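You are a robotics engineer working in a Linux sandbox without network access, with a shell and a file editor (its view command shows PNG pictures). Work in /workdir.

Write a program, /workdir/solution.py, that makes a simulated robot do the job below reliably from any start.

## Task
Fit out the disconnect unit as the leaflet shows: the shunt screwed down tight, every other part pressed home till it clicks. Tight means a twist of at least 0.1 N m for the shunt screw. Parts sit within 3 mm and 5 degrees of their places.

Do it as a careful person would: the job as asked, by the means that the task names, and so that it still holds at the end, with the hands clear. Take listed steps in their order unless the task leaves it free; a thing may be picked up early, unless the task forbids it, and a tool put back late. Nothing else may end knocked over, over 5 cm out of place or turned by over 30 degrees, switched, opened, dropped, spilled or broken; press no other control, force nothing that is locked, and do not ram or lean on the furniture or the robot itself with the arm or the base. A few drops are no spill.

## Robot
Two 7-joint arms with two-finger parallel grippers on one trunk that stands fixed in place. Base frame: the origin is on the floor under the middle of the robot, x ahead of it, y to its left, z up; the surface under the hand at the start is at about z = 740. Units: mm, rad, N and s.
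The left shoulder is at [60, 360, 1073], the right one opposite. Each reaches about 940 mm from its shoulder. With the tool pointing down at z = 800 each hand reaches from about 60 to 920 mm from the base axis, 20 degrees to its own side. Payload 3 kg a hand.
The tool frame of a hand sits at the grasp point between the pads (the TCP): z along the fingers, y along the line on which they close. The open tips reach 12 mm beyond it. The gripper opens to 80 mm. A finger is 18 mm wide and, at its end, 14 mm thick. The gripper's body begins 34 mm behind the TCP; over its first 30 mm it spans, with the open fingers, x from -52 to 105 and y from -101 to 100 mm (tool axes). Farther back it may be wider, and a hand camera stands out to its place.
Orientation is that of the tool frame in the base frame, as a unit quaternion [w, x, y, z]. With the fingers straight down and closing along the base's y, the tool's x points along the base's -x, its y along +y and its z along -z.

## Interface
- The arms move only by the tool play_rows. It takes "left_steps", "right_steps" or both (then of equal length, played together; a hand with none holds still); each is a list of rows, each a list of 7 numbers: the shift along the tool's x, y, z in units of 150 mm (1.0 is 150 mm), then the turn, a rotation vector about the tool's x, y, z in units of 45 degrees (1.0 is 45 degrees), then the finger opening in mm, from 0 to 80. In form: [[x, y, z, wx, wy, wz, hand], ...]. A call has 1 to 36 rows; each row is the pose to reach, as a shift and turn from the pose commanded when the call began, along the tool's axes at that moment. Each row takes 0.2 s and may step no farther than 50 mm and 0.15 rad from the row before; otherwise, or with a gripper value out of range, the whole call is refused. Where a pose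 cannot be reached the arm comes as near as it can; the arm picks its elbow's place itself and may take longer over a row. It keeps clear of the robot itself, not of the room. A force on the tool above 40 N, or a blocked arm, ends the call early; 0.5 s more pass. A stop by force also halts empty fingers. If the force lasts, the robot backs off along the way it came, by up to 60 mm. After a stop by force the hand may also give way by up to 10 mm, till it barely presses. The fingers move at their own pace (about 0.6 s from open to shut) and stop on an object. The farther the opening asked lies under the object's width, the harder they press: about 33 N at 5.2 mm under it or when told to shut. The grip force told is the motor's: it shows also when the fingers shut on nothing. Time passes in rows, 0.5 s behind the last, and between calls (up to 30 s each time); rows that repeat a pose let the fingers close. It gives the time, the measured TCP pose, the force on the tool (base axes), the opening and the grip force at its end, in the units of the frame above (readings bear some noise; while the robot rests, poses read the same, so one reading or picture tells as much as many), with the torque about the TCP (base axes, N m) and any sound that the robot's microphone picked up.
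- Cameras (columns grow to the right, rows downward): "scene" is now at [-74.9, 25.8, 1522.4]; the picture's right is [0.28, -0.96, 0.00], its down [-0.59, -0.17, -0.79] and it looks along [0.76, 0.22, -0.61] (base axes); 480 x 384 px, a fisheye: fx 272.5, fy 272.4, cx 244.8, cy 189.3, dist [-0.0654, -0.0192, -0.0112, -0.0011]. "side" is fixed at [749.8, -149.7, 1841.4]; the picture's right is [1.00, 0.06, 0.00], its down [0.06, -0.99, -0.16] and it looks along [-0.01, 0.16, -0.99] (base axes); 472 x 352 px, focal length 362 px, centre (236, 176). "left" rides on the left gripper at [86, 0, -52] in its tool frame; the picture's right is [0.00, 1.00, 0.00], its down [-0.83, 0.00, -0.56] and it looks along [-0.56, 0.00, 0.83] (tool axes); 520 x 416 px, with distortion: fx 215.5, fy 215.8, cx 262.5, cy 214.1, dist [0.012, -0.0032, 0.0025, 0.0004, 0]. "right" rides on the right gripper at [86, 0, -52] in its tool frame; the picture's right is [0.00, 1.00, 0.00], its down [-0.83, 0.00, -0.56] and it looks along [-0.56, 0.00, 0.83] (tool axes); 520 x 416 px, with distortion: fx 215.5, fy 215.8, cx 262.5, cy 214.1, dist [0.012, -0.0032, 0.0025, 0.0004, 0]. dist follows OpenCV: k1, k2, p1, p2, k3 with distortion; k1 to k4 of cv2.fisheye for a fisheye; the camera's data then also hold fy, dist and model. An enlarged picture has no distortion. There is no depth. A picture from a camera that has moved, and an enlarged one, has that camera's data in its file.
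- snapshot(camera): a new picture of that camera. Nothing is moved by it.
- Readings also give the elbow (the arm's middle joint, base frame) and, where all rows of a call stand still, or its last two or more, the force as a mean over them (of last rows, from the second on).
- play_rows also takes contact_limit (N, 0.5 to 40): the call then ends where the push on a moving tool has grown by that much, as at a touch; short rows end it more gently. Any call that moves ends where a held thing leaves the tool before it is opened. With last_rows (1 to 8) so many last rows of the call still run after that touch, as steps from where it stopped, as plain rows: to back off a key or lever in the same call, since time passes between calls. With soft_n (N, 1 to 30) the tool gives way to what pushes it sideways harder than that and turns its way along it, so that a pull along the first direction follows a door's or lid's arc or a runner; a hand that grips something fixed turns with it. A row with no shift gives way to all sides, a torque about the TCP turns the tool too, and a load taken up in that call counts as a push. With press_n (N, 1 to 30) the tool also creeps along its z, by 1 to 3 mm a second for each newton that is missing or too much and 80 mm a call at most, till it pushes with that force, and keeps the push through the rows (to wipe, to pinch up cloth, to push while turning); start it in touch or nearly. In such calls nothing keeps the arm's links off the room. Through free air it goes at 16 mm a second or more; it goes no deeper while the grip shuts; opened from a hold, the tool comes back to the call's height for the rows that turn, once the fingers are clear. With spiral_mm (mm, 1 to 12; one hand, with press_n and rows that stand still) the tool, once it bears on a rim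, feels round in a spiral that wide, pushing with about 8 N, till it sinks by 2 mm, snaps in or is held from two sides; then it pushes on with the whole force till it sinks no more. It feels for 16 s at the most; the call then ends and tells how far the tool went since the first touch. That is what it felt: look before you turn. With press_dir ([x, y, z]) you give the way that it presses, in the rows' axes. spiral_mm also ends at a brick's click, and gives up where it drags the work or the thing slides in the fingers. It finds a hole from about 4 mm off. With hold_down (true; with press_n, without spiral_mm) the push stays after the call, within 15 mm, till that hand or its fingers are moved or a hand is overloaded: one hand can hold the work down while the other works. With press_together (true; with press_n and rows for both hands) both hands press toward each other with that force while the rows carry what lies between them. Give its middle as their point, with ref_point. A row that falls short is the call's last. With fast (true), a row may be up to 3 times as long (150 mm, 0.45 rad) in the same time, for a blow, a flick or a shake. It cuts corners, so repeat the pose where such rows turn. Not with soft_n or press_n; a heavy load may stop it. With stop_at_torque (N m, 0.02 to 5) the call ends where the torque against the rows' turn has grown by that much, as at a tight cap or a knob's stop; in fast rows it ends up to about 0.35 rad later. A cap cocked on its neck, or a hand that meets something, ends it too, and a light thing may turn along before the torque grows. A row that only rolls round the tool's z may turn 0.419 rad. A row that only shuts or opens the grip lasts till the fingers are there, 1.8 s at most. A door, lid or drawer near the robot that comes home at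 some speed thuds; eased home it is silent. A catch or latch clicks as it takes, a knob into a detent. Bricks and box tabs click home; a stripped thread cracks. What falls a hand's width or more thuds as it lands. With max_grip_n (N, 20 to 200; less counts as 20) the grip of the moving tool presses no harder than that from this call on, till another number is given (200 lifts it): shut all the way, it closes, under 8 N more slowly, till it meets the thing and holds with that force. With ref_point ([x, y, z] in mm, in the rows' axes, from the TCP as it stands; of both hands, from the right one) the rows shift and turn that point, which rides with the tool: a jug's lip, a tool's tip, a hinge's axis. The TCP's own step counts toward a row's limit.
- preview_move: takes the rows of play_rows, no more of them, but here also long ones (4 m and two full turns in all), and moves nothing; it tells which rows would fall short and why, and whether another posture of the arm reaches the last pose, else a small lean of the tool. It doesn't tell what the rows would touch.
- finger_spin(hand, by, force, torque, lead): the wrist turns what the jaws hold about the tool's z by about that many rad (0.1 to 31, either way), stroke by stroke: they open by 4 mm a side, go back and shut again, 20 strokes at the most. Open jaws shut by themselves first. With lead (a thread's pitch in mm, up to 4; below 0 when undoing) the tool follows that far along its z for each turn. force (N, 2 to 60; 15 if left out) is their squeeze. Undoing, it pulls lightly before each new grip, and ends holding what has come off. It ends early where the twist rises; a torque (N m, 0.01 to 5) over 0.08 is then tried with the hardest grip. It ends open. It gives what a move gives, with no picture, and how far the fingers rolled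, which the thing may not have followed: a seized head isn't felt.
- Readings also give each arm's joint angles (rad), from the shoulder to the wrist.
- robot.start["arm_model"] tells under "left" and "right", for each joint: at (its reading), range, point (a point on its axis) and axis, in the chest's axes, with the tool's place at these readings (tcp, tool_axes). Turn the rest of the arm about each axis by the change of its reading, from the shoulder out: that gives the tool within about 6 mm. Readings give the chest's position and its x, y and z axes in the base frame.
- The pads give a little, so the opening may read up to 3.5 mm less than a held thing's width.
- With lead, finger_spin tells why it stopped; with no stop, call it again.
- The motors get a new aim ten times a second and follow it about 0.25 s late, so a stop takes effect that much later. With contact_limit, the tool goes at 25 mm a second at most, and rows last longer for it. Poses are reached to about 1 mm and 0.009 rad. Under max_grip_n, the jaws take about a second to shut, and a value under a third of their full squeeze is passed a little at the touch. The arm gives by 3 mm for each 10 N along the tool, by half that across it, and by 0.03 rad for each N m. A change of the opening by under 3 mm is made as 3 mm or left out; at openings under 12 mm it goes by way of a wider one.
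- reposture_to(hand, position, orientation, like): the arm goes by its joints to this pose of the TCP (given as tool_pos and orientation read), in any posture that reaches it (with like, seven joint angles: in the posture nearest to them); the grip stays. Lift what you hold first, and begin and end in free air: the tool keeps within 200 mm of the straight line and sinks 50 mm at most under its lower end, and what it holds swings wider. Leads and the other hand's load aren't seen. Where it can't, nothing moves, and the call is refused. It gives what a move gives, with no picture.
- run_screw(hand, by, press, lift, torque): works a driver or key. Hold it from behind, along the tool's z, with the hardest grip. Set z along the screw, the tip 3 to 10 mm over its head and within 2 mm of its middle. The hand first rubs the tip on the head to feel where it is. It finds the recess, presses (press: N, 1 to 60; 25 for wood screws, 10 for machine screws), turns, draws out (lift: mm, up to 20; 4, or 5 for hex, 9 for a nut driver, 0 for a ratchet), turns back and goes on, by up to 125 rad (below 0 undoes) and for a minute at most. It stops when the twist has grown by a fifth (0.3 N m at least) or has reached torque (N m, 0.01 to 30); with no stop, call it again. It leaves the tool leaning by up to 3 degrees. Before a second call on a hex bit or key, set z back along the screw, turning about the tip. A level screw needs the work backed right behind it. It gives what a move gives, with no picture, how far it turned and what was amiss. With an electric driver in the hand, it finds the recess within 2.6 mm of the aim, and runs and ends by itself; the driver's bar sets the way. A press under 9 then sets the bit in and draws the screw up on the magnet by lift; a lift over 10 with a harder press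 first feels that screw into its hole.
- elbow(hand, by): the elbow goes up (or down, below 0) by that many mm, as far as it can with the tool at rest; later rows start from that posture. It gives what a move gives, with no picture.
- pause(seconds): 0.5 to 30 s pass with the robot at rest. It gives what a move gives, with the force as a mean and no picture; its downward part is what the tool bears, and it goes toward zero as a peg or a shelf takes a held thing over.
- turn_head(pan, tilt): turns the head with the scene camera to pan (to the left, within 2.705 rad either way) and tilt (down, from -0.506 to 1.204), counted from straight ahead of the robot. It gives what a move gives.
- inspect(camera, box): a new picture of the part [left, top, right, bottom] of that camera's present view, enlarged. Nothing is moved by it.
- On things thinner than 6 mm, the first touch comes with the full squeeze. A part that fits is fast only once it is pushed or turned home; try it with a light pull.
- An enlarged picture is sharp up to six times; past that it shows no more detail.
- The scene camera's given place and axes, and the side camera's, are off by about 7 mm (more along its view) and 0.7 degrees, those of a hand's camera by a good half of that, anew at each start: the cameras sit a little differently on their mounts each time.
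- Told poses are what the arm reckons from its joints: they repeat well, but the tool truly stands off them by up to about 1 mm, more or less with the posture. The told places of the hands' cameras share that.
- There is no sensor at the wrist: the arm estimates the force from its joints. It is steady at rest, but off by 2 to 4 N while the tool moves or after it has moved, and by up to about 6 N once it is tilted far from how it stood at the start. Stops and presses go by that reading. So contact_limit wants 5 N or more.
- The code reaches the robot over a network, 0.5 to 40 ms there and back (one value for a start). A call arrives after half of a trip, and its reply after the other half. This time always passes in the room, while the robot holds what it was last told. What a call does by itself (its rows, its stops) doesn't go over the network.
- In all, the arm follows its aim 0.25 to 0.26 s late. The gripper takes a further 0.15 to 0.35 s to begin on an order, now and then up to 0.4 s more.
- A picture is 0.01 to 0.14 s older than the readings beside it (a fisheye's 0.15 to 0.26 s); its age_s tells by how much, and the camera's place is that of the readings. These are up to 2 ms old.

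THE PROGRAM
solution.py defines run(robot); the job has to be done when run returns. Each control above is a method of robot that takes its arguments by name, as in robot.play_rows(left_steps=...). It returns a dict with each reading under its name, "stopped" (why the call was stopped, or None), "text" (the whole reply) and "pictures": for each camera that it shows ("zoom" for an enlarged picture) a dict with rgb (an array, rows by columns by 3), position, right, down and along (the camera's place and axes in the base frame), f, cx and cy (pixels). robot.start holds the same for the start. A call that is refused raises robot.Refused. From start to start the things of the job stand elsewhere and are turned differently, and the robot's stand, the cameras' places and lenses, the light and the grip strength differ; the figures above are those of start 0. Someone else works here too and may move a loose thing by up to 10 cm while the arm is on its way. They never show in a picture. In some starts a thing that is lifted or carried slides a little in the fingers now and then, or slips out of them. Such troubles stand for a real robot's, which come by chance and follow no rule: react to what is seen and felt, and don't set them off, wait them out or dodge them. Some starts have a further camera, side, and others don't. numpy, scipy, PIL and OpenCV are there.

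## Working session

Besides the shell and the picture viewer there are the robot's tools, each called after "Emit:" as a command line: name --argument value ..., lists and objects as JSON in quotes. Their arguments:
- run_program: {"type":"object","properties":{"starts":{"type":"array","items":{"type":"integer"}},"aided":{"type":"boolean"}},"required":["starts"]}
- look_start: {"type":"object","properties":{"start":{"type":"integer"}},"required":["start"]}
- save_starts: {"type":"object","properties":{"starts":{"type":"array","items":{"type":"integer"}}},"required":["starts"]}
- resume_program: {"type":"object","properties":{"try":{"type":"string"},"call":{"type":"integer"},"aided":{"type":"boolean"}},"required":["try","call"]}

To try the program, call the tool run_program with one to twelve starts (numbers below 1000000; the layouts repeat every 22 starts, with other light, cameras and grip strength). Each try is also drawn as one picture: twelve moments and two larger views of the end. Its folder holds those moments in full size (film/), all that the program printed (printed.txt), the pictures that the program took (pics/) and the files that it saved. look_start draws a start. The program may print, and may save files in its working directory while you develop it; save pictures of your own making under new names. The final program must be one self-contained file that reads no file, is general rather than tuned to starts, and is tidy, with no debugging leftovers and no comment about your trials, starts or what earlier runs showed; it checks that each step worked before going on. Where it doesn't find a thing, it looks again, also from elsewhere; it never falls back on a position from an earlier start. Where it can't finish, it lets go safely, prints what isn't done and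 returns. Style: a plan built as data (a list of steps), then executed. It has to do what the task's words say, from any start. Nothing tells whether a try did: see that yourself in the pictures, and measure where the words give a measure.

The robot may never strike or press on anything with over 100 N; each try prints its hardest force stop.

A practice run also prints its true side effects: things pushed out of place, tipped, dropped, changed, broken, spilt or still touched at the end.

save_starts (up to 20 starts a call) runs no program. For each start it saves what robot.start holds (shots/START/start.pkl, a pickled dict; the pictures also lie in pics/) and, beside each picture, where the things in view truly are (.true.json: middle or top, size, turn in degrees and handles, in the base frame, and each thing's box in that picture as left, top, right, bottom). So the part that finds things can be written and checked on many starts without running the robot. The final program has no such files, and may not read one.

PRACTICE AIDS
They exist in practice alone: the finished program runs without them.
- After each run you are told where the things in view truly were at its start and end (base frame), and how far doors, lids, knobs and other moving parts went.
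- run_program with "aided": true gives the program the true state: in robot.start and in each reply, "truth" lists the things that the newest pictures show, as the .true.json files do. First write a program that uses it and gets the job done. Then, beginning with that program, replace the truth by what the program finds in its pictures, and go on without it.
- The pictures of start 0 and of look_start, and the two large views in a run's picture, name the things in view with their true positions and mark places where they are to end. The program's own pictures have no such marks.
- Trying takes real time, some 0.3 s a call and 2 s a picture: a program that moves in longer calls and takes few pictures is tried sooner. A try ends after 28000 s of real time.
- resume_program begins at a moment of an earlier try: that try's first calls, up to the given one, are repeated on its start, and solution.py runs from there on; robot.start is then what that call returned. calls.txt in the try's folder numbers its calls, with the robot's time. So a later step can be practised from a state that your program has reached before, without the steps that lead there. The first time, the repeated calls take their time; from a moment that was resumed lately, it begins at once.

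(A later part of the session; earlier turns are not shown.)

```bash
cd /workdir && cat src/2_vision.py
```

```text
# ---------------------------------------------------------------- seeing

# Axes that box in a cylinder along x closely.
ROUND_AXES = np.array([[1, 0, 0]] + [[0, np.cos(angle), np.sin(angle)] for angle in np.arange(8) * np.pi / 8])
# Points on a thing's outline: in its frame, in the picture, their outward normals there, and their tints.
Outline = namedtuple("Outline", "points pixels normals tints")
# Solids to be fitted to a picture, and the (pose, boxes) of things that may hide them.
Sight = namedtuple("Sight", "picture solids screens")


class Picture:
    """An enlarged picture, with the tool's pose and the jaws' opening at the time."""

    def __init__(self, data, arm):
        self.image = cv2.GaussianBlur(data["rgb"].astype(np.float32), (0, 0), 0.8)
        self.focal, self.centre = data["f"], np.array([data["cx"], data["cy"]])
        self.tool, self.opening, self.arm = arm.pose, arm.opening, arm

    @property
    def camera(self):
        return self.tool @ self.arm.mount

    def hues(self):
        """The same picture with light and shade evened out."""
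        even = copy.copy(self)
        even.image = 150 * self.image / (self.image.max(2, keepdims=True) + 12)
        return even

    def pixels(self, points):
        """Where points of the camera's frame appear."""
        return self.focal * points[..., :2] / points[..., 2:] + self.centre

    def shows(self, pixels, margin=5):
        return ((pixels > margin) & (pixels < np.array(self.image.shape[1::-1]) - margin)).all(-1)

    def scale(self, point):
        """Pixels for each mm at a point of the base frame."""
        return self.focal / max(carry(inv(self.camera), point)[2], 30)

    def mask(self, colour):
        hue, saturation, value = cv2.split(cv2.cvtColor(self.image / 255, cv2.COLOR_RGB2HSV))
        hue = wrap(hue, 120)
        low, high, pale, deep = HUES[colour]
        bright = np.median(value) * (1.05 if colour == "white" else 0.35)
        return (hue >= low) & (hue <= high) & (saturation >= pale) & (saturation <= deep) & (value > min(bright, 0.85))


def camera_pose(data):
    pose = shift(*data["position"])
    pose[:3, :3] = Rotation.from_matrix(np.c_[data["right"], data["down"], data["along"]]).as_matrix()
    return pose


def ray_entries(eye, points, boxes):
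    """For each ray from the eye through a point, and each box: where it enters (1 is at the point), or infinity."""
    ways = points - eye
    ways = np.where(abs(ways) < 1e-9, 1e-9, ways)[:, None]
    a, b = (boxes[:, 0] - eye) / ways, (boxes[:, 1] - eye) / ways
    first, last = np.minimum(a, b).max(2), np.maximum(a, b).min(2)
    return np.where((first < last) & (last > 0), first, np.inf)


def outline(sight, view, spacing=5.0, margin=5):
    """The visible outline of the solids, to within margin of the picture's rim; view is their pose in the camera's frame."""
    picture, pieces = sight.picture, []
    for index, solid in enumerate(sight.solids):
        ahead = carry(view, solid.corners)
        if solid.colour is None or ahead[:, 2].min() < 5:
            continue
        flat = picture.pixels(ahead)
        start = cv2.convexHull(flat.astype(np.float32), returnPoints=False)[:, 0]
        end = np.roll(start, -1)
        sides = flat[end] - flat[start]
        lengths = norm(sides, axis=1) + 1e-9
        if lengths.sum() < 10 and not np.ptp(solid.corners[:, 2]):
            continue
        count = int(np.clip(lengths.sum() / spacing, 10, 400))
        along = (np.arange(count) + 0.5) / count * lengths.sum()
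        k = np.searchsorted(np.cumsum(lengths), along)
        left = ((np.cumsum(lengths)[k] - along) / lengths[k])[:, None]
        pieces.append(np.c_[solid.corners[start[k]] * left + solid.corners[end[k]] * (1 - left),
                            sides[k, ::-1] * [1, -1] / lengths[k, None],
                            np.tile(TINTS[solid.colour] / (norm(TINTS[solid.colour]) + 1e-9), (count, 1)), np.full(count, index)])
    table = np.vstack(pieces + [np.zeros((0, 9))])
    table = table[picture.shows(picture.pixels(carry(view, table[:, :3])), margin)]
    ahead, normals, owner = carry(view, table[:, :3]), table[:, 3:5], table[:, 8].astype(int)
    axes = ROUND_AXES if any(solid.round for solid in sight.solids) else np.eye(3)
    boxes = boxes_of(sight.solids, axes)
    bulky = (boxes[:, 1] - boxes[:, 0]).min(1) > 0
    colours = np.array([str(solid.colour) for solid in sight.solids])
    others = bulky & (owner[:, None] != np.arange(len(boxes)))
    hidden, back = np.zeros(len(table), bool), inv(view)
    for aside in (-2.0, 2.5):
        beside = ahead + np.c_[normals * aside * ahead[:, 2:] / picture.focal, np.zeros(len(table))]
        entries = np.where(others, ray_entries(axes @ back[:3, 3], carry(back, beside) @ axes.T, boxes), np.inf)
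        first = entries.min(1)
        alike = bulky[owner] & (colours[owner] == colours[entries.argmin(1)]) & np.isfinite(first)
        hidden |= (first < 1 - 1.2 / ahead[:, 2]) | (aside > 0) & alike
        for pose, screen in sight.screens:
            into = inv(pose) @ picture.camera
            hidden |= (ray_entries(into[:3, 3], carry(into, beside), screen) < 1).any(1)
    return Outline(table[~hidden, :3], picture.pixels(ahead[~hidden]), normals[~hidden], table[~hidden, 5:8])


def find_edges(sight, line, reach):
    """The edge of the right tint within reach (pixels) of each point of an outline, and how distinct it is (0 to 1)."""
    steps = np.arange(-reach - 1, reach + 1.01, 0.5)
    profile = 0.0
    for aside in (-1.2, 0.0, 1.2):
        at = (line.pixels + aside * line.normals[:, ::-1] * [1, -1])[:, None] + steps[:, None] * line.normals[:, None]
        profile = profile + cv2.remap(sight.picture.image, at.astype(np.float32), None, cv2.INTER_LINEAR,
                                      borderMode=cv2.BORDER_REPLICATE) / 3
    slope = profile[:, :-2] - profile[:, 2:]
    slope = np.where(line.tints.any(1, keepdims=True), (slope * line.tints[:, None]).sum(2), norm(slope, axis=2))
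    before, here, after = slope[:, :-2], slope[:, 1:-1], slope[:, 2:]
    merit = np.where((here >= before) & (here >= after), here * np.exp(-0.5 * (steps[2:-2] / reach) ** 2), -1.0)
    best = np.arange(len(merit)), merit.argmax(1)
    bend = np.minimum(before[best] - 2 * here[best] + after[best], -1e-6)
    found = steps[2:-2][best[1]] + 0.25 * np.clip((before[best] - after[best]) / bend, -2, 2)
    return line.pixels + found[:, None] * line.normals, np.clip((here[best] - 2) / 5, 0, 1) * (merit[best] > 0)


def fit(sights, views, spread, reaches=(3, 2, 1.2, 0.7, 0.5), start=None):
    """Adjusts some numbers, expected within spread of zero, till the outlines lie on the pictures' edges.

    views(numbers) gives each sight's pose in its camera's frame. Edges are sought within each of the reaches (mm) in turn.
    Returns the numbers and the share of the outlines that was seen.
    """
    spread = np.maximum(spread, 1e-4)
    numbers, share = np.zeros(len(spread)) if start is None else np.array(start, float), 0.0
    for reach in reaches:
        seen = []
        for index, (sight, view) in enumerate(zip(sights, views(numbers))):
            line = outline(sight, view)
            if len(line.points):
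                scale = sight.picture.focal / np.median(carry(view, line.points)[:, 2])
                seen.append((index, line, scale, *find_edges(sight, line, max(2.0, reach * scale))))
        if sum(len(line.points) for _, line, *_ in seen) < 10:
            return numbers, 0.0

        def misses(values):
            poses = views(values)
            return np.concatenate([((sights[k].picture.pixels(carry(poses[k], line.points)) - edges) * line.normals).sum(1)
                                   / scale for k, line, scale, edges, _ in seen])

        distinct = np.concatenate([weights for *_, weights in seen])
        grain = np.concatenate([np.full(len(weights), 1 / scale) for _, _, scale, _, weights in seen])
        miss = misses(numbers)
        slopes = np.array([misses(numbers + 0.01 * unit) - miss for unit in np.eye(len(numbers))]).T / 0.01
        change = np.zeros(len(numbers))
        for _ in range(6):
            weight = distinct / (1 + ((miss + slopes @ change) / np.maximum(0.3 * reach, 0.5 * grain)) ** 2) / (0.3 + grain) ** 2
            change = np.linalg.solve(slopes.T @ (slopes * weight[:, None]) + np.diag(spread ** -2.0),
                                     -slopes.T @ (weight * miss) - numbers / spread ** 2)
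        numbers = numbers + change
        share = np.mean(distinct * (abs(miss + slopes @ change) < 0.3 + 0.7 * grain))
    return numbers, share


def fit_pose(sights, guess, spread, reaches=(3, 2, 1.2, 0.7, 0.5), about=None):
    """The pose near the guess that suits the pictures best; spread is in the axes of about, or else of the guess."""
    about = guess if about is None else about
    backs, rest = [inv(sight.picture.camera) @ about for sight in sights], inv(about) @ guess
    numbers, share = fit(sights, lambda six: [back @ offset(six) @ rest for back in backs], spread, reaches)
    return about @ offset(numbers) @ rest, share


def share_across(sight, pose, ways):
    """The share of the outline that is seen at this pose among those parts that a shift would move; the least for the ways."""
    picture, back = sight.picture, inv(sight.picture.camera)
    line = outline(sight, back @ pose)
    if len(line.points) < 10:
        return 0.0
    scale = picture.focal / np.median(carry(back @ pose, line.points)[:, 2])
    edges, distinct = find_edges(sight, line, max(2.0, 0.5 * scale))
    seen = distinct * (norm(edges - line.pixels, axis=1) < 0.3 * scale + 0.7)
    moves = (picture.pixels(carry(back @ shift(*way) @ pose, line.points)) - line.pixels for way in ways)
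    return min(np.average(seen, weights=(move * line.normals).sum(1) ** 2 + 1e-9) for move in moves)


class Contrast:
    """Tells how well an outline, moved about in a picture, meets edges there within about blur pixels."""

    def __init__(self, picture, blur):
        smooth = cv2.GaussianBlur(picture.image, (0, 0), blur)
        level = smooth.max(2, keepdims=True) + 30
        self.slopes = np.stack([np.gradient(smooth, axis=axis) * blur / level for axis in (1, 0)], 2)
        self.picture = picture

    def rate(self, line, moves):
        """A rate for each move; a move is one shift in pixels for all points of the outline, or one for each."""
        every = np.flatnonzero(line.tints.any(1))[::1 + len(line.points) // 150]
        if len(every) < 8:
            return np.zeros(len(moves))
        at = line.pixels[every] + (moves[:, None] if moves.ndim == 2 else moves[:, every])
        inside = self.picture.shows(at, 1)
        at = np.rint(at * inside[..., None]).astype(int)
        wanted = -line.normals[every, :, None] * line.tints[every, None, :]
        return (np.tanh(np.einsum("mpac,pac->mp", self.slopes[at[..., 1], at[..., 0]], wanted) / 0.06) * inside).mean(1)


def align(sight, guess, radius):
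    """The guess, shifted across the line of sight by up to radius (mm) to where its outline meets most edges."""
    picture = sight.picture
    view = inv(picture.camera) @ guess
    line = outline(sight, view, 3)
    if len(line.points) < 8:
        return guess
    scale = picture.focal / np.median(carry(view, line.points)[:, 2])
    grid = np.mgrid[-12:13, -12:13].reshape(2, -1).T * radius / 12
    rates = Contrast(picture, max(1.0, scale * radius / 10)).rate(line, grid * scale)
    best = grid[(rates * (1 - 0.15 * (norm(grid, axis=1) / radius) ** 2)).argmax()]
    return shift(*picture.camera[:3, :2] @ best) @ guess


def slides(sight, guess, pads):
    """Likely poses of a thing that may have slid and turned between the pads."""
    picture, back = sight.picture, inv(sight.picture.camera)
    contrast = Contrast(picture, max(1.0, 0.7 * picture.scale(pads[:3, 3])))
    shifts = np.mgrid[-12:13, 0:1, -8:17].reshape(3, -1).T @ pads[:3, :3].T
    for pitch in range(-36, 37, 6):
        pose = pads @ turn(y=pitch) @ inv(pads) @ guess
        line = outline(sight, back @ pose, 6)
        rates = contrast.rate(line, picture.pixels(carry(back, carry(pose, line.points) + shifts[:, None])) - line.pixels)
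        yield shift(*shifts[(rates - norm(shifts, axis=1) / 150).argmax()]) @ pose


def search(picture, kind, heights, allowed, keep=8):
    """The likeliest poses in a picture of a thing that stands upright at one of the heights, best first.

    allowed(places, height) tells at which places (n x 2) it may stand.
    """
    sight, camera, found = Sight(picture, kind.solids, []), picture.camera, []
    back, eye, in_tool = inv(camera), camera[:3, 3], inv(picture.tool)
    rows, columns = np.nonzero(picture.mask(kind.colour))
    rays = np.c_[(np.c_[columns, rows] - picture.centre) / picture.focal, np.ones(len(rows))] @ camera[:3, :3].T
    behind_hand = ray_entries(carry(in_tool, eye), carry(in_tool, eye + rays), hand_boxes(picture.opening)[:-1])
    rays, contrast = rays[(rays[:, 2] < -0.3) & np.isinf(behind_hand).all(1)], None
    radius = max(norm(solid.corners[:, :2], axis=1).max() for solid in kind.solids if solid.colour)
    for height in heights:
        level = height + kind.spot[2]
        seeds = np.unique(np.rint((eye + rays * (level - eye[2]) / rays[:, 2:])[:, :2] / 2), axis=0) * 2
        seeds = seeds[allowed(seeds, height)]
        tiles = np.unique(seeds // 50, axis=0, return_inverse=True)[1].ravel()
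        for tile in range(tiles.max() + 1 if len(seeds) else 0):
            places = np.c_[seeds[tiles == tile], np.full((tiles == tile).sum(), level)]
            middle = places.mean(0)
            contrast = contrast or Contrast(picture, max(1.0, 1.3 * picture.scale(middle)))
            moves = picture.pixels(carry(back, places)) - picture.pixels(carry(back, middle))
            for yaw in np.arange(0, kind.symmetry, min(10, np.degrees(3.5 / radius))) if len(places) > 3 else ():
                about_spot = turn(z=yaw) @ shift(*np.negative(kind.spot))
                rates = contrast.rate(outline(sight, back @ shift(*middle) @ about_spot, 3, -999), moves)
                found.append((rates.max(), shift(*places[rates.argmax()]) @ about_spot))
    best = []
    for rate, pose in sorted(found, key=lambda entry: -entry[0]):
        if len(best) < keep and rate > 0.2 and all(
                distance(pose, other) > 8 or kind.symmetry > 1 and norm(difference(other, pose)[3:]) > 25 for other in best):
            best.append(pose)
    return best
```

```bash
cd /workdir && cat src/3_arm.py src/4_bench.py
```

```text
# ---------------------------------------------------------------- moving

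FINGER_END = np.array([9, 14.4, 10.5])      # a corner of the shut fingers' tips
PAD_DEPTH = 2.0         # from the tool point to the middle of the pads
LONGEST_STRETCH = 704   # from shoulder to wrist, a little short of a straight arm
SPREAD = 0.2            # how far the tool strays outward for each mm that the arm gives under a downward press


def surface_points(boxes, spacing):
    points = []
    for low, high in boxes:
        grid = np.stack(np.meshgrid(*[np.linspace(a, b, int((b - a) / spacing) + 2) for a, b in zip(low, high)]), -1)
        points.append(grid[((grid == low) | (grid == high)).any(-1)])
    return np.vstack(points)


@functools.cache
def hand_points(opening):
    """Points on the fingers and on the rest of the hand, in the tool frame."""
    boxes = hand_boxes(opening)
    return surface_points(boxes[:10], 5), surface_points(boxes[10:], 12)


def clearance(points, columns):
    """The least gap between the points and things standing on the bench, given as (pose, boxes)."""
    least = np.inf
    for pose, boxes in columns:
        if pose[2, 2] < 0.9:
            corners = carry(pose, surface_points(boxes, 1e3))
            pose, boxes = np.eye(4), np.array([[corners.min(0), corners.max(0)]])
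        local = carry(inv(pose), points)
        near = ((local < boxes[:, 1].max(0) + 40) & (local > boxes[:, 0].min(0) - [40, 40, np.inf])).all(1)
        if near.any():
            local = local[near, None]
            outside = np.maximum(local - boxes[:, 1], boxes[:, 0] - [0, 0, np.inf] - local)
            least = min(least, (norm(np.maximum(outside, 0), axis=2) + np.minimum(outside.max(2), 0)).min())
    return min(least, 40.0)


class Arm:
    """One arm with its gripper and camera."""

    def __init__(self, robot, side):
        self.robot, self.side, self.sign = robot, side, 1 if side == "left" else -1
        self.read(robot.start)
        self.aim, self.jaws = self.pose, 80.0
        self.lens = robot.start["pictures"][side]
        self.told_mount = self.mount = inv(self.pose) @ camera_pose(self.lens)
        self.shoulder = (np.array(robot.start["chest position"])
                         + np.array(robot.start["arm_model"][side]["point"][0]) @ np.array(robot.start["chest axes"]))
        self.held = None    # the name of what the jaws hold ...
        self.hold = None    # ... and its pose in the tool frame
        self.clicked = False    # whether a click has been heard, and no pop since

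    def read(self, reply):
        w, x, y, z = reply[self.side + "_orientation"]
        self.pose = shift(*reply[self.side + "_tool_pos"])
        self.pose[:3, :3] = Rotation.from_quat([x, y, z, w]).as_matrix()
        self.force, self.opening = np.array(reply[self.side + "_wrist_force"]), reply[self.side + "_opening"]
        self.reply = reply
        return reply

    def yaw(self, pose):
        """The heading of a pose, counted within the range that the wrist can turn through."""
        return wrap(heading(pose), -70 * self.sign)

    def slack(self, pose):
        """How far a pose lies inside what the arm can reach: mm of stretch or degrees of wrist turn, whichever is less."""
        flange = carry(pose, [0, 0, -207]) - self.shoulder
        along = flange @ pose[:3, 2]
        stretch = np.hypot(along, np.sqrt(flange @ flange - along ** 2) - 88)
        twist = self.sign * (np.degrees(np.arctan2(flange[1], flange[0])) - self.yaw(pose))
        return min(LONGEST_STRETCH - stretch, 2 * (204 - twist), 2 * (twist + 110))

    def between(self, start, goal, step):
        """Evenly spaced poses up to the goal, at most step mm and 7.5 degrees apart."""
        yaws = self.yaw(start), self.yaw(goal)
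        first = turn(z=-yaws[0]) @ shift(*-start[:3, 3]) @ start
        lean = difference(first, turn(z=-yaws[1]) @ shift(*-goal[:3, 3]) @ goal)[3:]
        count = int(max(distance(start, goal) / step, (abs(yaws[1] - yaws[0]) + norm(lean)) / 7.5)) + 1
        return [shift(*(start[:3, 3] + part * (goal - start)[:3, 3])) @ turn(z=yaws[0] + part * (yaws[1] - yaws[0]))
                @ first @ turn(*lean * part) for part in np.arange(1, count + 1) / count]

    def play(self, poses, **options):
        """Plays the poses as rows. Returns whether it got through them without a stop."""
        while poses:
            steps = [difference(self.aim, pose) for pose in poses[:36]]
            steps = list(itertools.takewhile(lambda step: norm(step[3:]) < 160, steps))
            rows = [[*map(float, step / [150, 150, 150, 45, 45, 45]), float(self.jaws)] for step in steps]
            self.read(self.robot.play_rows(**{self.side + "_steps": rows}, **options))
            for sound in re.findall("snap|click|pop", str(self.reply.get("heard"))):
                self.clicked = sound != "pop"
            if self.reply["stopped"]:
                self.aim = self.pose
                return False
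            self.aim, poses = poses[len(rows) - 1], poses[len(rows):]
        return True

    def move(self, *goals, step=30.0):
        """Moves through free air, in straight lines."""
        poses = [self.aim]
        for goal in goals:
            poses += self.between(poses[-1], goal, step)
        if not self.play(poses[1:]):
            raise Trouble(f"the {self.side} arm was stopped: {self.reply['stopped']}")
        for _ in range(2):
            miss = difference(self.pose, goals[-1])
            if norm(miss[:3]) < 1.6 and norm(miss[3:]) < 0.8:
                return
            self.aim = self.pose
            self.play(self.between(self.aim, goals[-1], step))
        if distance(self.pose, goals[-1]) > 3:
            self.aim = self.pose
            raise Trouble(f"the {self.side} arm fell short of its goal")

    def settle(self, goal):
        """Moves to the goal and makes up for what the joints lag behind."""
        self.move(goal, step=12)
        for _ in range(3):
            miss = carry(goal, self.hold[:3, 3]) - carry(self.pose, self.hold[:3, 3])
            if norm(miss[:2]) > 0.35:
                self.play([shift(*0.7 * miss[:2]) @ self.aim])

    def check_hold(self):
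        if self.held and self.opening < 3:
            name, self.held = self.held, None
            raise Trouble(f"the {name} is not between the jaws")

    def set_jaws(self, opening):
        self.jaws = float(np.clip(opening, 0, 80))
        self.play([self.aim] * 2)

    def feel_to(self, goal, force, step=4.0):
        """Moves slowly toward the goal till something is touched. Returns whether it got there."""
        return self.play(self.between(self.aim, goal, step), contact_limit=force)

    def press(self, force, seconds=1, way=(0, 0), **options):
        """Presses down for so long, then goes this way along the bench with the push kept.

        The arm spreads under the load, so the press leans toward the shoulder to come out straight.
        """
        inward = (self.shoulder - self.aim[:3, 3])[:2]
        down = np.r_[SPREAD * inward / norm(inward), -1] @ self.aim[:3, :3]
        poses = [self.aim] * int(5 * seconds) + self.between(self.aim, shift(*way) @ self.aim, 5)
        self.play(poses, press_n=force, press_dir=(down / norm(down)).tolist(), **options)
        self.aim = self.pose

    def look(self, points=None, margin=8.0):
        """A picture enlarged on these points of the base frame, or the whole view."""
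        size = np.array(self.lens["rgb"].shape[1::-1], float)
        low, high = np.zeros(2), size
        if points is not None:
            ahead = carry(inv(self.pose @ self.mount), np.reshape(points, (-1, 3)))
            depth = np.maximum(ahead[:, 2:], 20)
            pixels = self.lens["f"] * ahead[:, :2] / depth + (self.lens["cx"], self.lens["cy"])
            pad = self.lens["f"] * margin / depth + 3
            low, high = np.clip((pixels - pad).min(0), 0, size), np.clip((pixels + pad).max(0), 0, size)
            half = size * np.clip(((high - low) / size).max(), 1 / 6, 1) / 2
            middle = np.clip((low + high) / 2, half, size - half)
            low, high = middle - half, middle + half
        reply = self.robot.inspect(camera=self.side, box=[int(round(edge)) for edge in (*low, *high)])
        return Picture(reply["pictures"]["zoom"], self)

    def facing(self, point, away, yaw, tilt):
        """The tool's pose at which its camera looks at the point from so far away."""
        attitude = pointing(yaw, tilt)
        return shift(*(np.array(point) - carry(attitude @ self.mount, [0, 0, away]))) @ attitude

# ---------------------------------------------------------------- the bench

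BENCH_TOP = 740.0
# Where a hand's camera looks for things: the point (y counts to the hand's own side), its distance, yaw and tilt.
LOOKOUTS = [((700, 230), 370, 180, 38), ((880, 380), 480, 180, 72), ((800, 60), 340, 180, 34), ((760, 400), 350, 150, 34),
            ((720, 200), 400, 0, 0), ((600, 100), 340, 90, 20), ((600, 400), 340, 90, 20)]
ON_BENCH = [4, 4, 0.6, 0.2, 0.2, 4]     # how far a thing that stands upright may be from where it is thought to be
HOVER = 45.0                            # how high over a thing the hand stops to look at it
TAKE_GAP, LEAVE_GAP = 9.0, 4.0          # how much wider than a thing the jaws are when they come and go

# A way to hold a thing: its pose in the tool frame, its width between the jaws, and how awkward it is.
Grasp = namedtuple("Grasp", "hold width cost")


class Bench:
    """What is known about the things on the bench, and the arms' ways among them."""

    def __init__(self, robot):
        self.robot = robot
        self.arms = {side: Arm(robot, side) for side in ("left", "right")}
        self.poses = {}     # the things that stand somewhere
        self.stands = {}    # the trays that they were laid out on, as (pose, boxes)
        self.handled = set()    # the things that have been picked up

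    def columns(self, but=None):
        top = np.array([[[400, -900, 0], [1200, 900, BENCH_TOP]]])
        return ([(np.eye(4), top), *self.stands.values()]
                + [(pose, boxes_of(kind_of(name).solids)) for name, pose in self.poses.items() if name != but])

    def note(self, name, pose):
        self.poses[name], kind = pose, kind_of(name)
        if kind.stand and abs(pose[2, 3] - BENCH_TOP - kind.rest) < 2.5 and pose[2, 2] > 0.99:
            self.stands[name] = pose, boxes_of(kind.stand)

    def forget(self, name):
        """Forgets where a thing is, and what may have been moved with it. Returns the things to look for."""
        kind, lost = kind_of(name), [name]
        if name in self.stands and name not in self.handled:
            mates = [other for other in self.stands if kind_of(other).side == kind.side]
            self.stands = {other: stand for other, stand in self.stands.items() if other not in mates}
            lost = [other for other in mates if other not in self.handled]
        self.poses = {other: pose for other, pose in self.poses.items() if other not in (*lost, kind.base)}
        return [kind.base] if kind.base else lost

    def holder(self, name):
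        return next((arm for arm in self.arms.values() if arm.held == name), None)

    def sight(self, picture, name):
        """A thing in a picture, with all that may hide it."""
        arm, screens = picture.arm, [(picture.tool, hand_boxes(picture.opening)[:-1])]
        screens += [(raised(pose, -1), boxes) for pose, boxes in self.stands.values()]
        others = {**self.poses, **({arm.held: picture.tool @ arm.hold} if arm.held else {})}
        for other, pose in others.items():
            kind = kind_of(other)
            if other != name and (name != "unit" or distance(pose, self.poses.get(name, pose)) < 250) and other != "unit":
                screens.append((pose, boxes_of([solid for solid in kind.solids if solid.colour or not kind.clear])))
        return Sight(picture.hues() if kind_of(name).shiny else picture, kind_of(name).solids, screens)

    # ---- ways

    def gap(self, arm, pose, columns):
        """How far the hand and what it holds stay from the columns."""
        points = [surface_points(hand_boxes(arm.jaws), 16)]
        if arm.held:
            kind = kind_of(arm.held)
            points.append(carry(arm.hold, surface_points(boxes_of(kind.solids) - [[0, 0, kind.foot], [0, 0, 0]], 16)))
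        return clearance(carry(pose, np.vstack(points)), columns)

    def travel(self, arm, goal):
        """Takes the hand to the goal, over whatever stands between and within the arm's reach."""
        start, columns = arm.aim, self.columns()
        if np.allclose(start, goal) and abs(arm.jaws - arm.opening) < 12:
            return
        needed = min(20, self.gap(arm, start, columns) - 1, self.gap(arm, goal, columns) - 1)
        lowest_slack = min(0, arm.slack(start), arm.slack(goal)) - 6

        def drawn_in(pose, height, pull):
            inward = (arm.shoulder - pose[:3, 3])[:2]
            return shift(*inward * pull / norm(inward), max(0, BENCH_TOP + height - pose[2, 3])) @ pose

        ways = sorted(itertools.product((0, 140, 190, 240, 290, 340, 400, 460), (0, 40, 80, 140, 220)), key=sum)
        for height, pull in ways:
            stops = [start, drawn_in(start, height, 0), drawn_in(start, height, pull), drawn_in(goal, height, pull),
                     drawn_in(goal, height, 0), goal]
            for route in (stops, stops[:1] + stops[2:4] + stops[5:]):
                route = [start] + [b for a, b in zip(route, route[1:]) if not np.allclose(a, b)]
                poses = [pose for a, b in zip(route, route[1:]) for pose in arm.between(a, b, 20)]
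                if (all(arm.slack(pose) >= lowest_slack for pose in poses)
                        and all(self.gap(arm, pose, columns) >= needed for pose in poses)):
                    return arm.move(*route[1:], goal)
        raise Trouble(f"the {arm.side} arm finds no free way")

    def park(self, arm):
        goal = shift(440, 420 * arm.sign, 1090) @ pointing(-90 * arm.sign, 0)
        if distance(arm.pose, goal) > 5:
            self.travel(arm, goal)

    def plain_view(self, arm):
        """The nearest pose, turned as now, at which the camera sees nothing but bench and trays behind the held thing."""
        things = [(pose, boxes_of(kind_of(name).solids)) for name, pose in self.poses.items()]
        around = carry(arm.hold, surface_points(boxes_of(kind_of(arm.held).solids) + [[-3], [3]], 12))
        for way in sorted(itertools.product(range(-160, 41, 40), range(-80, 81, 40), range(0, 121, 30)), key=norm):
            tool = shift(*way) @ arm.aim
            behind = any(np.isfinite(ray_entries((inv(pose) @ tool @ arm.mount)[:3, 3], carry(inv(pose) @ tool, around), boxes)).any()
                         for pose, boxes in things)
            if not behind and (not any(way) or arm.slack(tool) > 0 and self.gap(arm, tool, self.columns()) > 15):
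                return tool
        return arm.aim

    def use(self, side):
        """The arm of that side, with the other one out of its way."""
        self.park(self.arms["left" if side == "right" else "right"])
        return self.arms[side]

    # ---- finding

    def close_look(self, arm, name, pose, margin=8.0):
        corners = np.vstack([solid.corners for solid in kind_of(name).solids if solid.colour])
        return arm.look(carry(pose, corners), margin)

    def measure(self, arm, name, guess, spread=ON_BENCH, radius=10.0):
        """The thing's pose from where the camera is now, or None if it isn't seen near the guess."""
        sight = self.sight(self.close_look(arm, name, guess, radius + 3), name)
        near = align(sight, guess, radius)
        eye = sight.picture.camera[:3, 3]
        near[:3, 3] = eye + (near[:3, 3] - eye) * (guess[2, 3] - eye[2]) / (near[2, 3] - eye[2])
        pose, share = max((fit_pose([sight], start, spread) for start in (guess, near)), key=lambda fitted: fitted[1])
        log("measured", name, difference(guess, pose), round(share, 2), keep=(sight, pose))  # DEV
        return pose if share > 0.5 else None

    def look_again(self, arm, name):
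        """Measures a thing anew from where the camera is, or else looks for it elsewhere. Returns whether it was there."""
        seen = self.measure(arm, name, self.poses[name])
        if seen is None:
            self.find(arm, self.forget(name))
        else:
            self.note(name, seen)
        return seen is not None

    def spot(self, arm, picture, name, heights):
        """Looks all over a picture for a thing that stands at one of the heights. Returns whether it is found."""
        kind = kind_of(name)
        taken = [(pose, boxes_of(kind_of(other).solids)) for other, pose in self.poses.items()]

        def free(places, height):
            free = (abs(places - (780, 0)) < (225, 640)).all(1)
            for pose, boxes in taken:
                local = carry(inv(pose), np.c_[places, np.full(len(places), height + 3)])[:, None]
                free &= ~((local > boxes[:, 0] - (0, 0, np.inf)) & (local < boxes[:, 1])).all(2).any(1)
            return free

        best, least = None, 0.68
        for guess in search(picture, kind, heights, free):
            screens = [(raised(guess, -1), boxes_of(kind.stand))] if kind.stand else []
            sight = self.sight(self.close_look(arm, name, guess, 14), name)._replace(screens=screens)
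            back = inv(sight.picture.camera)
            for angle in range(0, kind.symmetry, 90):
                pose, share = fit_pose([sight], guess @ turn(z=angle), [5, 5, 2, 0.3, 0.3, 6], (4, 3, 2, 1.2, 0.8))
                share *= len(outline(sight, back @ pose).points) / max(len(outline(sight, back @ pose, margin=-999).points), 1)
                log('spot', name, six(pose)[[0, 1, 2, 5]], round(share, 2))  # DEV
                if share > least and all(distance(pose, other) > 14 for other, _ in taken):
                    best, least = pose, share
            if least > 0.85:
                break
        if best is not None:
            self.note(name, shift(*best[:2, 3], min(heights, key=lambda z: abs(z - best[2, 3]))) @ turn(z=heading(best)))
        return best is not None

    def find(self, arm, names):
        """Looks for the things from one lookout after another."""
        for (x, y), away, yaw, tilt in LOOKOUTS:
            names = [name for name in names if name not in self.poses]
            if names:
                arm.jaws = arm.jaws if arm.held else 80.0
                self.travel(arm, arm.facing((x, y * arm.sign, BENCH_TOP), away, -yaw * arm.sign, tilt))
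                picture = arm.look()
                for name in names:
                    self.spot(arm, picture, name, self.heights(name))

    def heights(self, name):
        """The heights at which a thing may stand: as laid out or, once it has been handled, also on the bench or the unit."""
        kind = kind_of(name)
        others = [kind.foot] + [rest[2, 3] for rest in kind.rests] if name in self.handled else []
        return [BENCH_TOP + height for height in {kind.rest, *others}]

    def locate(self, name):
        """Where the thing is; both hands look for it if that isn't known."""
        kind = kind_of(name)
        if name not in self.poses and kind.base:
            self.note(name, raised(self.locate(kind.base), kind.rest))
        for side in sorted(self.arms, key=lambda side: side != kind.side):
            if name not in self.poses:
                self.find(self.use(side), [name])
        if name not in self.poses:
            raise Trouble(f"the {name} is not to be found")
        return self.poses[name]

    def calibrate(self, arm):
        """Works out how the camera sits on the hand: its turn from three views of the unit, its place from the fingers."""
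        unit, sights, seen = self.poses["unit"], [], []
        for yaw, tilt, opening in ((180, 30, 30), (90, -15, 55), (0, -12, 76)):
            arm.jaws, columns = float(opening), self.columns()
            views = (arm.facing(carry(unit, (0, 0, 45)), away, -yaw * arm.sign, tilt) for away in range(170, 400, 30))
            self.travel(arm, next(pose for pose in views if self.gap(arm, pose, columns) > 25))
            sights.append(self.sight(arm.look(), "unit"))
            pose, _ = fit_pose(sights[-1:], align(sights[-1], unit, 24), [15, 15, 15, 1, 1, 2], (5, 4, 3, 2, 1.2, 0.7))
            seen.append(inv(sights[-1].picture.camera) @ pose)
        pictures = [sight.picture for sight in sights]

        def unit_views(numbers):
            return [inv(picture.tool @ arm.told_mount @ offset(numbers)) @ unit @ offset(numbers[6:]) for picture in pictures]

        spread, corners = np.array([4, 4, 6, 0.6, 0.6, 0.6, 8, 8, 1, 0.1, 0.1, 3]), [[-80, -30, 47], [-80, 30, 47], [80, 0, 60]]
        start = least_squares(lambda numbers: np.r_[numbers / spread, np.ravel(
            [carry(a, corners) - carry(b, corners) for a, b in zip(unit_views(numbers), seen)])], np.zeros(12)).x
        numbers, share = fit(sights, unit_views, spread, (2, 1.2, 0.7, 0.5), start)
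        mount = arm.told_mount @ offset(numbers)
        fingers = [Sight(picture, finger_solids(picture.opening), []) for picture in pictures]
        finer, finger_share = fit(fingers, lambda six: [inv(mount @ offset(six))] * 3, [1, 1, 1, 0.02, 0.02, 0.05], (2, 1.2, 0.8, 0.5))
        if share < 0.6 or finger_share < 0.4:
            raise Trouble(f"the {arm.side} camera does not show the unit and the fingers where they should be")
        arm.mount, self.poses["unit"] = mount @ offset(finer), unit @ offset(numbers[6:])
        log("calibrated", arm.side, numbers, share, finer, finger_share)  # DEV

    # ---- grasps

    def awkwardness(self, arm, tool, opening, columns):
        """How badly a pose of the hand suits the arm's reach and the room among the columns; infinite if not at all."""
        slack = min(arm.slack(tool), arm.slack(raised(tool, HOVER)))
        if slack < -8:
            return np.inf
        fingers, body = (clearance(carry(tool, points), columns) for points in hand_points(opening))
        if fingers < -0.5 or body < 3:
            return np.inf
        return (max(0, 12 - slack) / 8 + max(0, -slack) + 3 * max(0, 2 - fingers) + max(0, 14 - body) / 2
                + 20 * abs(tool[2, 1]) + abs(arm.yaw(tool) + 120 * arm.sign) / 900)

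    def best_turn(self, arm, name, place, tool, opening):
        """Of the poses that look like this place of a thing, the best for a tool pose in its frame: (awkwardness, pose)."""
        kind = kind_of(name)
        columns = self.columns(but=name) + [(place, boxes_of(kind.solids))]
        alike = [place @ turn(z=angle) @ turn(x=roll) for angle in range(0, 360, max(kind.symmetry, 15)) for roll in kind.rolls]
        return min(((self.awkwardness(arm, pose @ tool, opening, columns), pose) for pose in alike), key=lambda pair: pair[0])

    def choose_grasp(self, arm, name, pose, seat=None, grips=None):
        """The best way to take a thing at this pose, and on to the seat if one is given; None if there is none."""
        kind = kind_of(name)
        choices = [(min(2 * rank, 5) + abs(tilt) / 9 + higher / 2, grip.width,
                    shift(*grip.point) @ shift(z=higher) @ pointing(grip.yaw + flip, tilt) @ shift(z=-PAD_DEPTH))
                   for rank, grip in enumerate(grips or kind.grips) for flip in (0, 180)[:1 + (kind.symmetry > 180)]
                   for tilt in range(-75, 76, 3) for higher in (0, 2, 4)]
        best, least = None, np.inf
        for cost, width, tool in sorted(choices, key=lambda choice: choice[0]):
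            if cost < least:
                more, here = self.best_turn(arm, name, pose, tool, width + TAKE_GAP)
                cost += more
                if cost < least and seat is not None:
                    cost += self.best_turn(arm, name, seat, tool, width + LEAVE_GAP)[0]
                if cost < least:
                    best, least = Grasp(inv(here @ tool) @ pose, width, cost), cost
        return best

    def free_places(self, arm, name):
        """Places on the bench, on this arm's side, where the thing would stand clear of all else."""
        kind, columns = kind_of(name), self.columns(but=name)[1:]
        points = surface_points(boxes_of(kind.solids), 15)
        places = (shift(x, y * arm.sign, BENCH_TOP + kind.foot) @ turn(z=yaw)
                  for y in (280, 360, 440, 200, 520) for x in (740, 680, 800) for yaw in (90, 0, 45, 135))
        return (place for place in places if clearance(carry(place, points), columns) > 25)
```

```bash
cd /workdir && cat src/5_steps.py
```

```text
# ---------------------------------------------------------------- picking and placing

# Where a seat is felt for, along the pads and across them.
HOPS = [(0, 0), (1.3, 0), (-1.3, 0), (0, 1.1), (0, -1.1), (2.6, 0), (-2.6, 0)]


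def squared(hold):
    """A hold, with the thing turned flat to the pads and midway between them."""
    side = hold[:3, abs(hold[1, :2]).argmax()]
    side = side * np.sign(side[1])
    flat = turn(*np.degrees(np.cross(side, (0, 1, 0))) / np.sinc(np.arccos(min(side[1], 1)) / np.pi)) @ hold
    return shift(y=-flat[1, 3]) @ flat


def slid_by(before, after):
    """The shift and turn, about the middle of the pads, that lead from one hold to another."""
    return difference(shift(z=PAD_DEPTH), after @ inv(before) @ shift(z=PAD_DEPTH))


def fit_in_jaws(sight, hold, wobble):
    """How a thing sits between the jaws in a picture, and the share of it that is seen so; it last sat as hold says."""
    tool = sight.picture.tool
    pads = tool @ shift(z=PAD_DEPTH)
    settled, slid, free = ([slip, 0.5, slip, wobble, pitch, 0.4] for slip, pitch in ((0.4, 3), (2, 4), (6, 15)))
    fits = [fit_pose([sight], tool @ hold, settled, (1.2, 0.7, 0.5), about=pads),
            fit_pose([sight], tool @ hold, slid, about=pads)]

    def merit(fitted):
        moved = slid_by(hold, inv(tool) @ fitted[0])
        doubt = 0.04 * np.tanh(norm(moved[:3])) + norm(moved[:3]) / 100 + norm(moved[3:]) / 200
        ways = [way for way in np.cross(pads[:3, 1], fitted[0][:3, :3].T) if norm(way) > 0.6]
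        return (fitted[1] + share_across(sight, fitted[0], ways)) / 2 - doubt

    if max(map(merit, fits)) < 0.88:
        starts = [tool @ hold]
        if norm(slid_by(hold, squared(hold))) > 3:
            starts.append(tool @ squared(hold))
            fits += [fit_pose([sight], pads @ turn(z=twist) @ inv(pads) @ starts[0], [3, 1, 3, 6, 8, 6], about=pads)
                     for twist in range(-24, 25, 6)]
        fits += [fit_pose([sight], guess, slid, (2, 1.2, 0.7, 0.5), about=pads)
                 for start in starts for guess in slides(sight, start, pads)]
    pose, share = best = max(fits, key=merit)
    finer = fit_pose([sight], pose, free, (1, 0.7, 0.5, 0.4, 0.3, 0.3), about=pads)
    if finer[1] > share - 0.02 and (best is not fits[0] or distance(finer[0], pose) > 1.6):
        pose, share = finer
    return inv(tool) @ pose, share


def look_in_hand(bench, arm):
    """Sees how the held thing sits between the jaws now; in doubt, once more with nothing but bench behind it."""
    name, kind = arm.held, kind_of(arm.held)
    for plain in (True,) if kind.shiny else (False,) if kind.bulky else (False, True):
        if plain:
            bench.travel(arm, bench.plain_view(arm))
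        arm.check_hold()
        sight = bench.sight(bench.close_look(arm, name, arm.pose @ arm.hold, 12), name)
        hold, share = fit_in_jaws(sight, arm.hold, kind.wobble)
        moved = slid_by(arm.hold, hold)
        log("in hand", name, moved, round(share, 2), keep=(sight, arm.pose @ hold))  # DEV
        if share > 0.7 and norm(moved[:3]) < 1.5 and norm(moved[3:]) < 4:
            break
    if share < 0.5:
        raise Trouble(f"the {name} is not seen between the jaws")
    arm.hold = hold


def plan_grasp(bench, name, seat):
    """An arm and a grasp that take the thing to the seat, or else to where it can be put aside and taken anew."""
    pose, kind = bench.locate(name), kind_of(name)
    arms = sorted(bench.arms.values(), key=lambda arm: arm.side != kind.side)
    for goal in (seat, *(bench.poses["unit"] @ rest for rest in kind.rests), None):
        for arm in arms:
            grasp = bench.choose_grasp(arm, name, pose, goal)
            if grasp:
                return arm, grasp
    return None, None


def touches(name, pose):
    """Poses of the shut fingers at which their lowest edge lies on top of the thing."""
    boxes = boxes_of(kind_of(name).solids)
    for part in (0, 0.8, -0.8):
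        under = carry(pose, (part * boxes[:, 1, 0].max(), 0, 0))
        eye = under + (0, 0, 300)
        top = eye - (0, 0, 300 * ray_entries(carry(inv(pose), eye), carry(inv(pose), [under]), boxes).min())
        for yaw, tilt, lean in itertools.product(range(0, 360, 15), range(-60, 61, 6), (0, 12, -12, 24, -24)):
            attitude = pointing(yaw, tilt) @ turn(x=lean)
            yield shift(*top) @ attitude @ shift(*FINGER_END * np.sign(attitude[2, :3].round(3)))


def drag(bench, name):
    """Where no grip fits, the shut fingers press on the thing and slide it to where one does."""
    kind, pose = kind_of(name), bench.poses[name]
    arm, others, boxes = bench.use(kind.side), bench.columns(but=name), boxes_of(kind.solids)

    def awkwardness(tool, way=(0, 0)):
        return bench.awkwardness(arm, shift(*way, 1) @ tool, 0, others + [(shift(*way) @ pose, boxes)])

    def ease(way):
        grasp = bench.choose_grasp(arm, name, shift(*way) @ pose)
        return grasp.cost + norm(way) / 40 if grasp else np.inf

    tools = sorted((tool for tool in touches(name, pose) if awkwardness(tool) < np.inf), key=awkwardness)
    ways = [carry(turn(z=angle), (length, 0, 0))[:2] for length in (50, 90, 130) for angle in range(90, 271, 20)]
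    ways = [way for way in ways if tools and all(
        clearance(carry(shift(*way * part) @ pose, surface_points(boxes, 8)), others[1:]) > 8 * part for part in np.arange(1, 6) / 5)]
    for _, way in sorted((ease(way), tuple(way)) for way in ways):
        for tool in tools:
            if all(awkwardness(tool, np.multiply(way, part)) < np.inf for part in np.arange(1, 6) / 5):
                arm.jaws = 0.0
                bench.travel(arm, raised(tool, HOVER))
                if bench.look_again(arm, name) and distance(pose, bench.poses[name]) < 8:
                    arm.move(raised(bench.poses[name] @ inv(pose) @ tool, 6))
                    arm.feel_to(raised(arm.aim, -9), 6)
                    log("drag", six(tool), way, awkwardness(tool))  # DEV
                    arm.press(8, way=way)
                    arm.press(2)
                    arm.move(raised(arm.aim, HOVER))
                    bench.forget(name)
                return
    bench.forget(name)
    raise Trouble(f"no hand can get at the {name}")


def pick(bench, name, seat):
    """Takes the thing in a way that suits the seat, and lifts it. Returns the arm."""
    for _ in range(6):
        arm, grasp = plan_grasp(bench, name, seat)
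        if not grasp:
            drag(bench, name)
            continue
        bench.use(arm.side)
        pose, arm.jaws = bench.poses[name], min(grasp.width + TAKE_GAP, 80.0)
        bench.travel(arm, raised(pose @ inv(grasp.hold), HOVER))
        if not bench.look_again(arm, name):
            continue
        seen = bench.poses[name]
        log("seen", name, difference(pose, seen), "tool", six(seen @ inv(grasp.hold)), grasp.width)  # DEV
        if distance(pose, seen) > 6 or norm(difference(pose, seen)[3:]) > 5:
            continue
        tool = seen @ inv(grasp.hold)
        arm.move(raised(tool, 25))
        if not arm.feel_to(tool, 10):
            arm.move(raised(arm.aim, HOVER))
            continue
        arm.held, arm.hold = name, inv(arm.pose) @ bench.poses.pop(name)
        bench.handled.add(name)
        arm.set_jaws(0)
        arm.move(raised(tool, kind_of(name).sunk + 3), step=6)
        arm.move(raised(arm.aim, 30))
        return arm
    raise Trouble(f"the {name} could not be picked up")


def measure_unit(bench, arm):
    """The unit's pose as this arm reckons it in its present posture."""
    sight = bench.sight(arm.look(), "unit")
    pose, share = fit_pose([sight], bench.poses["unit"], [1.5, 1.5, 0.7, 0.05, 0.05, 0.3], (2, 1.2, 0.7, 0.5))
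    log("unit", difference(bench.poses["unit"], pose), round(share, 2), keep=(sight, pose))  # DEV
    if share < 0.45:
        raise Trouble("the unit is not seen where it was")
    return pose


def place_for(bench, arm, places):
    """The first of the places to which the arm can bring what it holds, turned as suits it best; None if there is none."""
    turned = (bench.best_turn(arm, arm.held, place, inv(arm.hold), arm.opening + LEAVE_GAP) for place in places)
    return next((pose for awkwardness, pose in turned if awkwardness < np.inf), None)


def hover_over(bench, arm, place, height):
    """Carries the held thing to this height over a place, and sees again how it sits between the jaws."""
    over = raised(place @ inv(arm.hold), height)
    bench.travel(arm, over)
    look_in_hand(bench, arm)
    bench.travel(arm, over)


def bring(bench, arm, seat):
    """Brings the held thing to just over a seat on the unit. Returns the seat as this arm reckons it."""
    clear = kind_of(arm.held).foot + kind_of(arm.held).skirt
    hover_over(bench, arm, seat, clear + 25)
    seat = measure_unit(bench, arm) @ inv(bench.poses["unit"]) @ seat
    arm.settle(raised(seat @ inv(arm.hold), clear + 4))
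    return seat


def lower(arm, seat):
    """Lowers the held thing till it touches. Returns how high over the seat it is then."""
    arm.feel_to(raised(arm.aim, -height_over(arm, seat) - 3), 6, 2.5)
    arm.check_hold()
    log("lowered", (arm.pose @ arm.hold - seat)[:3, 3], arm.force)  # DEV
    return height_over(arm, seat)


def height_over(arm, seat):
    return (arm.pose @ arm.hold - seat)[2, 3]


def landings(arm, seat):
    """Lowers the held thing onto its seat, and then again and again a little aside. Yields its height each time."""
    for hop in HOPS:
        if any(hop):
            aside = carry(turn(z=heading(arm.aim)), (*hop, height_over(arm, seat) + 2.5))
            arm.settle(shift(*aside) @ seat @ inv(arm.hold))
        yield lower(arm, seat)


def sink(arm, seat, depth):
    """Lowers the held thing into a loose seat of this depth. Where it lands on the rim, it hops round till it goes in."""
    for height in landings(arm, seat):
        while height > 1.5 and lower(arm, seat) < height - 2:
            height = height_over(arm, seat)
        if height_over(arm, seat) < min(depth / 2, 4):
            return
    raise Trouble(f"the {arm.held} does not sink into its place")


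def let_go(bench, arm, pose):
    name, arm.held, clear = arm.held, None, raised(arm.aim, HOVER)
    arm.set_jaws(arm.opening + LEAVE_GAP + 1)
    bench.note(name, pose)
    arm.play(arm.between(arm.aim, raised(clear, 20 - HOVER), 10))
    arm.move(clear)


def set_down(bench, arm):
    """Sets the held thing down by feel on a free part of the bench, upright if the hand can be turned so."""
    places = list(bench.free_places(arm, arm.held))
    place = place_for(bench, arm, places)
    if place is None:
        place = shift(*(places[0] - arm.aim @ arm.hold)[:3, 3] + (0, 0, 30)) @ arm.aim @ arm.hold
    bench.travel(arm, raised(place @ inv(arm.hold), 30))
    arm.feel_to(raised(arm.aim, -90), 6)
    let_go(bench, arm, place)


def put_aside(bench, arm, rests=()):
    """Sets the held thing down at one of these poses on the unit, or else back on its stand, or else on the bench."""
    name, kind = arm.held, kind_of(arm.held)
    if (place := place_for(bench, arm, [bench.poses["unit"] @ rest for rest in rests])) is not None:
        place = bring(bench, arm, place)
        lower(arm, place)
    elif name in bench.stands and (place := place_for(bench, arm, bench.stands[name][:1])) is not None:
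        hover_over(bench, arm, place, kind.sunk + 20)
        arm.settle(raised(place @ inv(arm.hold), kind.sunk + 2))
        sink(arm, place, 4)
    else:
        return set_down(bench, arm)
    let_go(bench, arm, place)


def fetch(bench, name, seat):
    """Gets the thing to just over its seat on the unit. Returns the arm and the seat as it reckons it."""
    for _ in range(4):
        arm = bench.holder(name) or pick(bench, name, bench.poses["unit"] @ seat)
        look_in_hand(bench, arm)
        place = place_for(bench, arm, [bench.poses["unit"] @ seat])
        if place is not None:
            return arm, bring(bench, arm, place)
        put_aside(bench, arm, kind_of(name).rests)
    raise Trouble(f"no way to hold the {name} suits its place")


def lay_in(bench, name, seat, depth):
    """Lowers a thing into a seat of this depth, where it lies loose."""
    arm, place = fetch(bench, name, seat)
    sink(arm, place, depth)
    let_go(bench, arm, bench.poses["unit"] @ seat)


def press_home(bench, name, seat):
    """Presses a thing into its seat till it clicks; hard only once it is off the rim."""
    arm, place = fetch(bench, name, seat)
    arm.clicked, barely = False, max(1.0, float(arm.force[2]) + 2)
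    for _ in landings(arm, place):
        arm.press(12, 3)
        log("pressed", name, 12, {}, (arm.pose @ arm.hold - place)[:3, 3], arm.force, arm.clicked)  # DEV
        if height_over(arm, place) < max(9, kind_of(name).foot - 1.5):
            break
        arm.press(barely, 2)
    else:
        raise Trouble(f"the {name} does not enter its seat")
    for force, options in ((24, {}), (30, {}), (30, {"spiral_mm": 2.5})):
        if not arm.clicked:
            arm.press(force, 3, **options)
            log("pressed", name, force, options, (arm.pose @ arm.hold - place)[:3, 3], arm.force, arm.clicked)  # DEV
    arm.press(barely, 2)
    if not arm.clicked or height_over(arm, place) > 3.5:
        raise Trouble(f"the {name} has not clicked home")
    let_go(bench, arm, bench.poses["unit"] @ seat)
    if not arm.clicked:
        raise Trouble(f"the {name} has popped out again")
```

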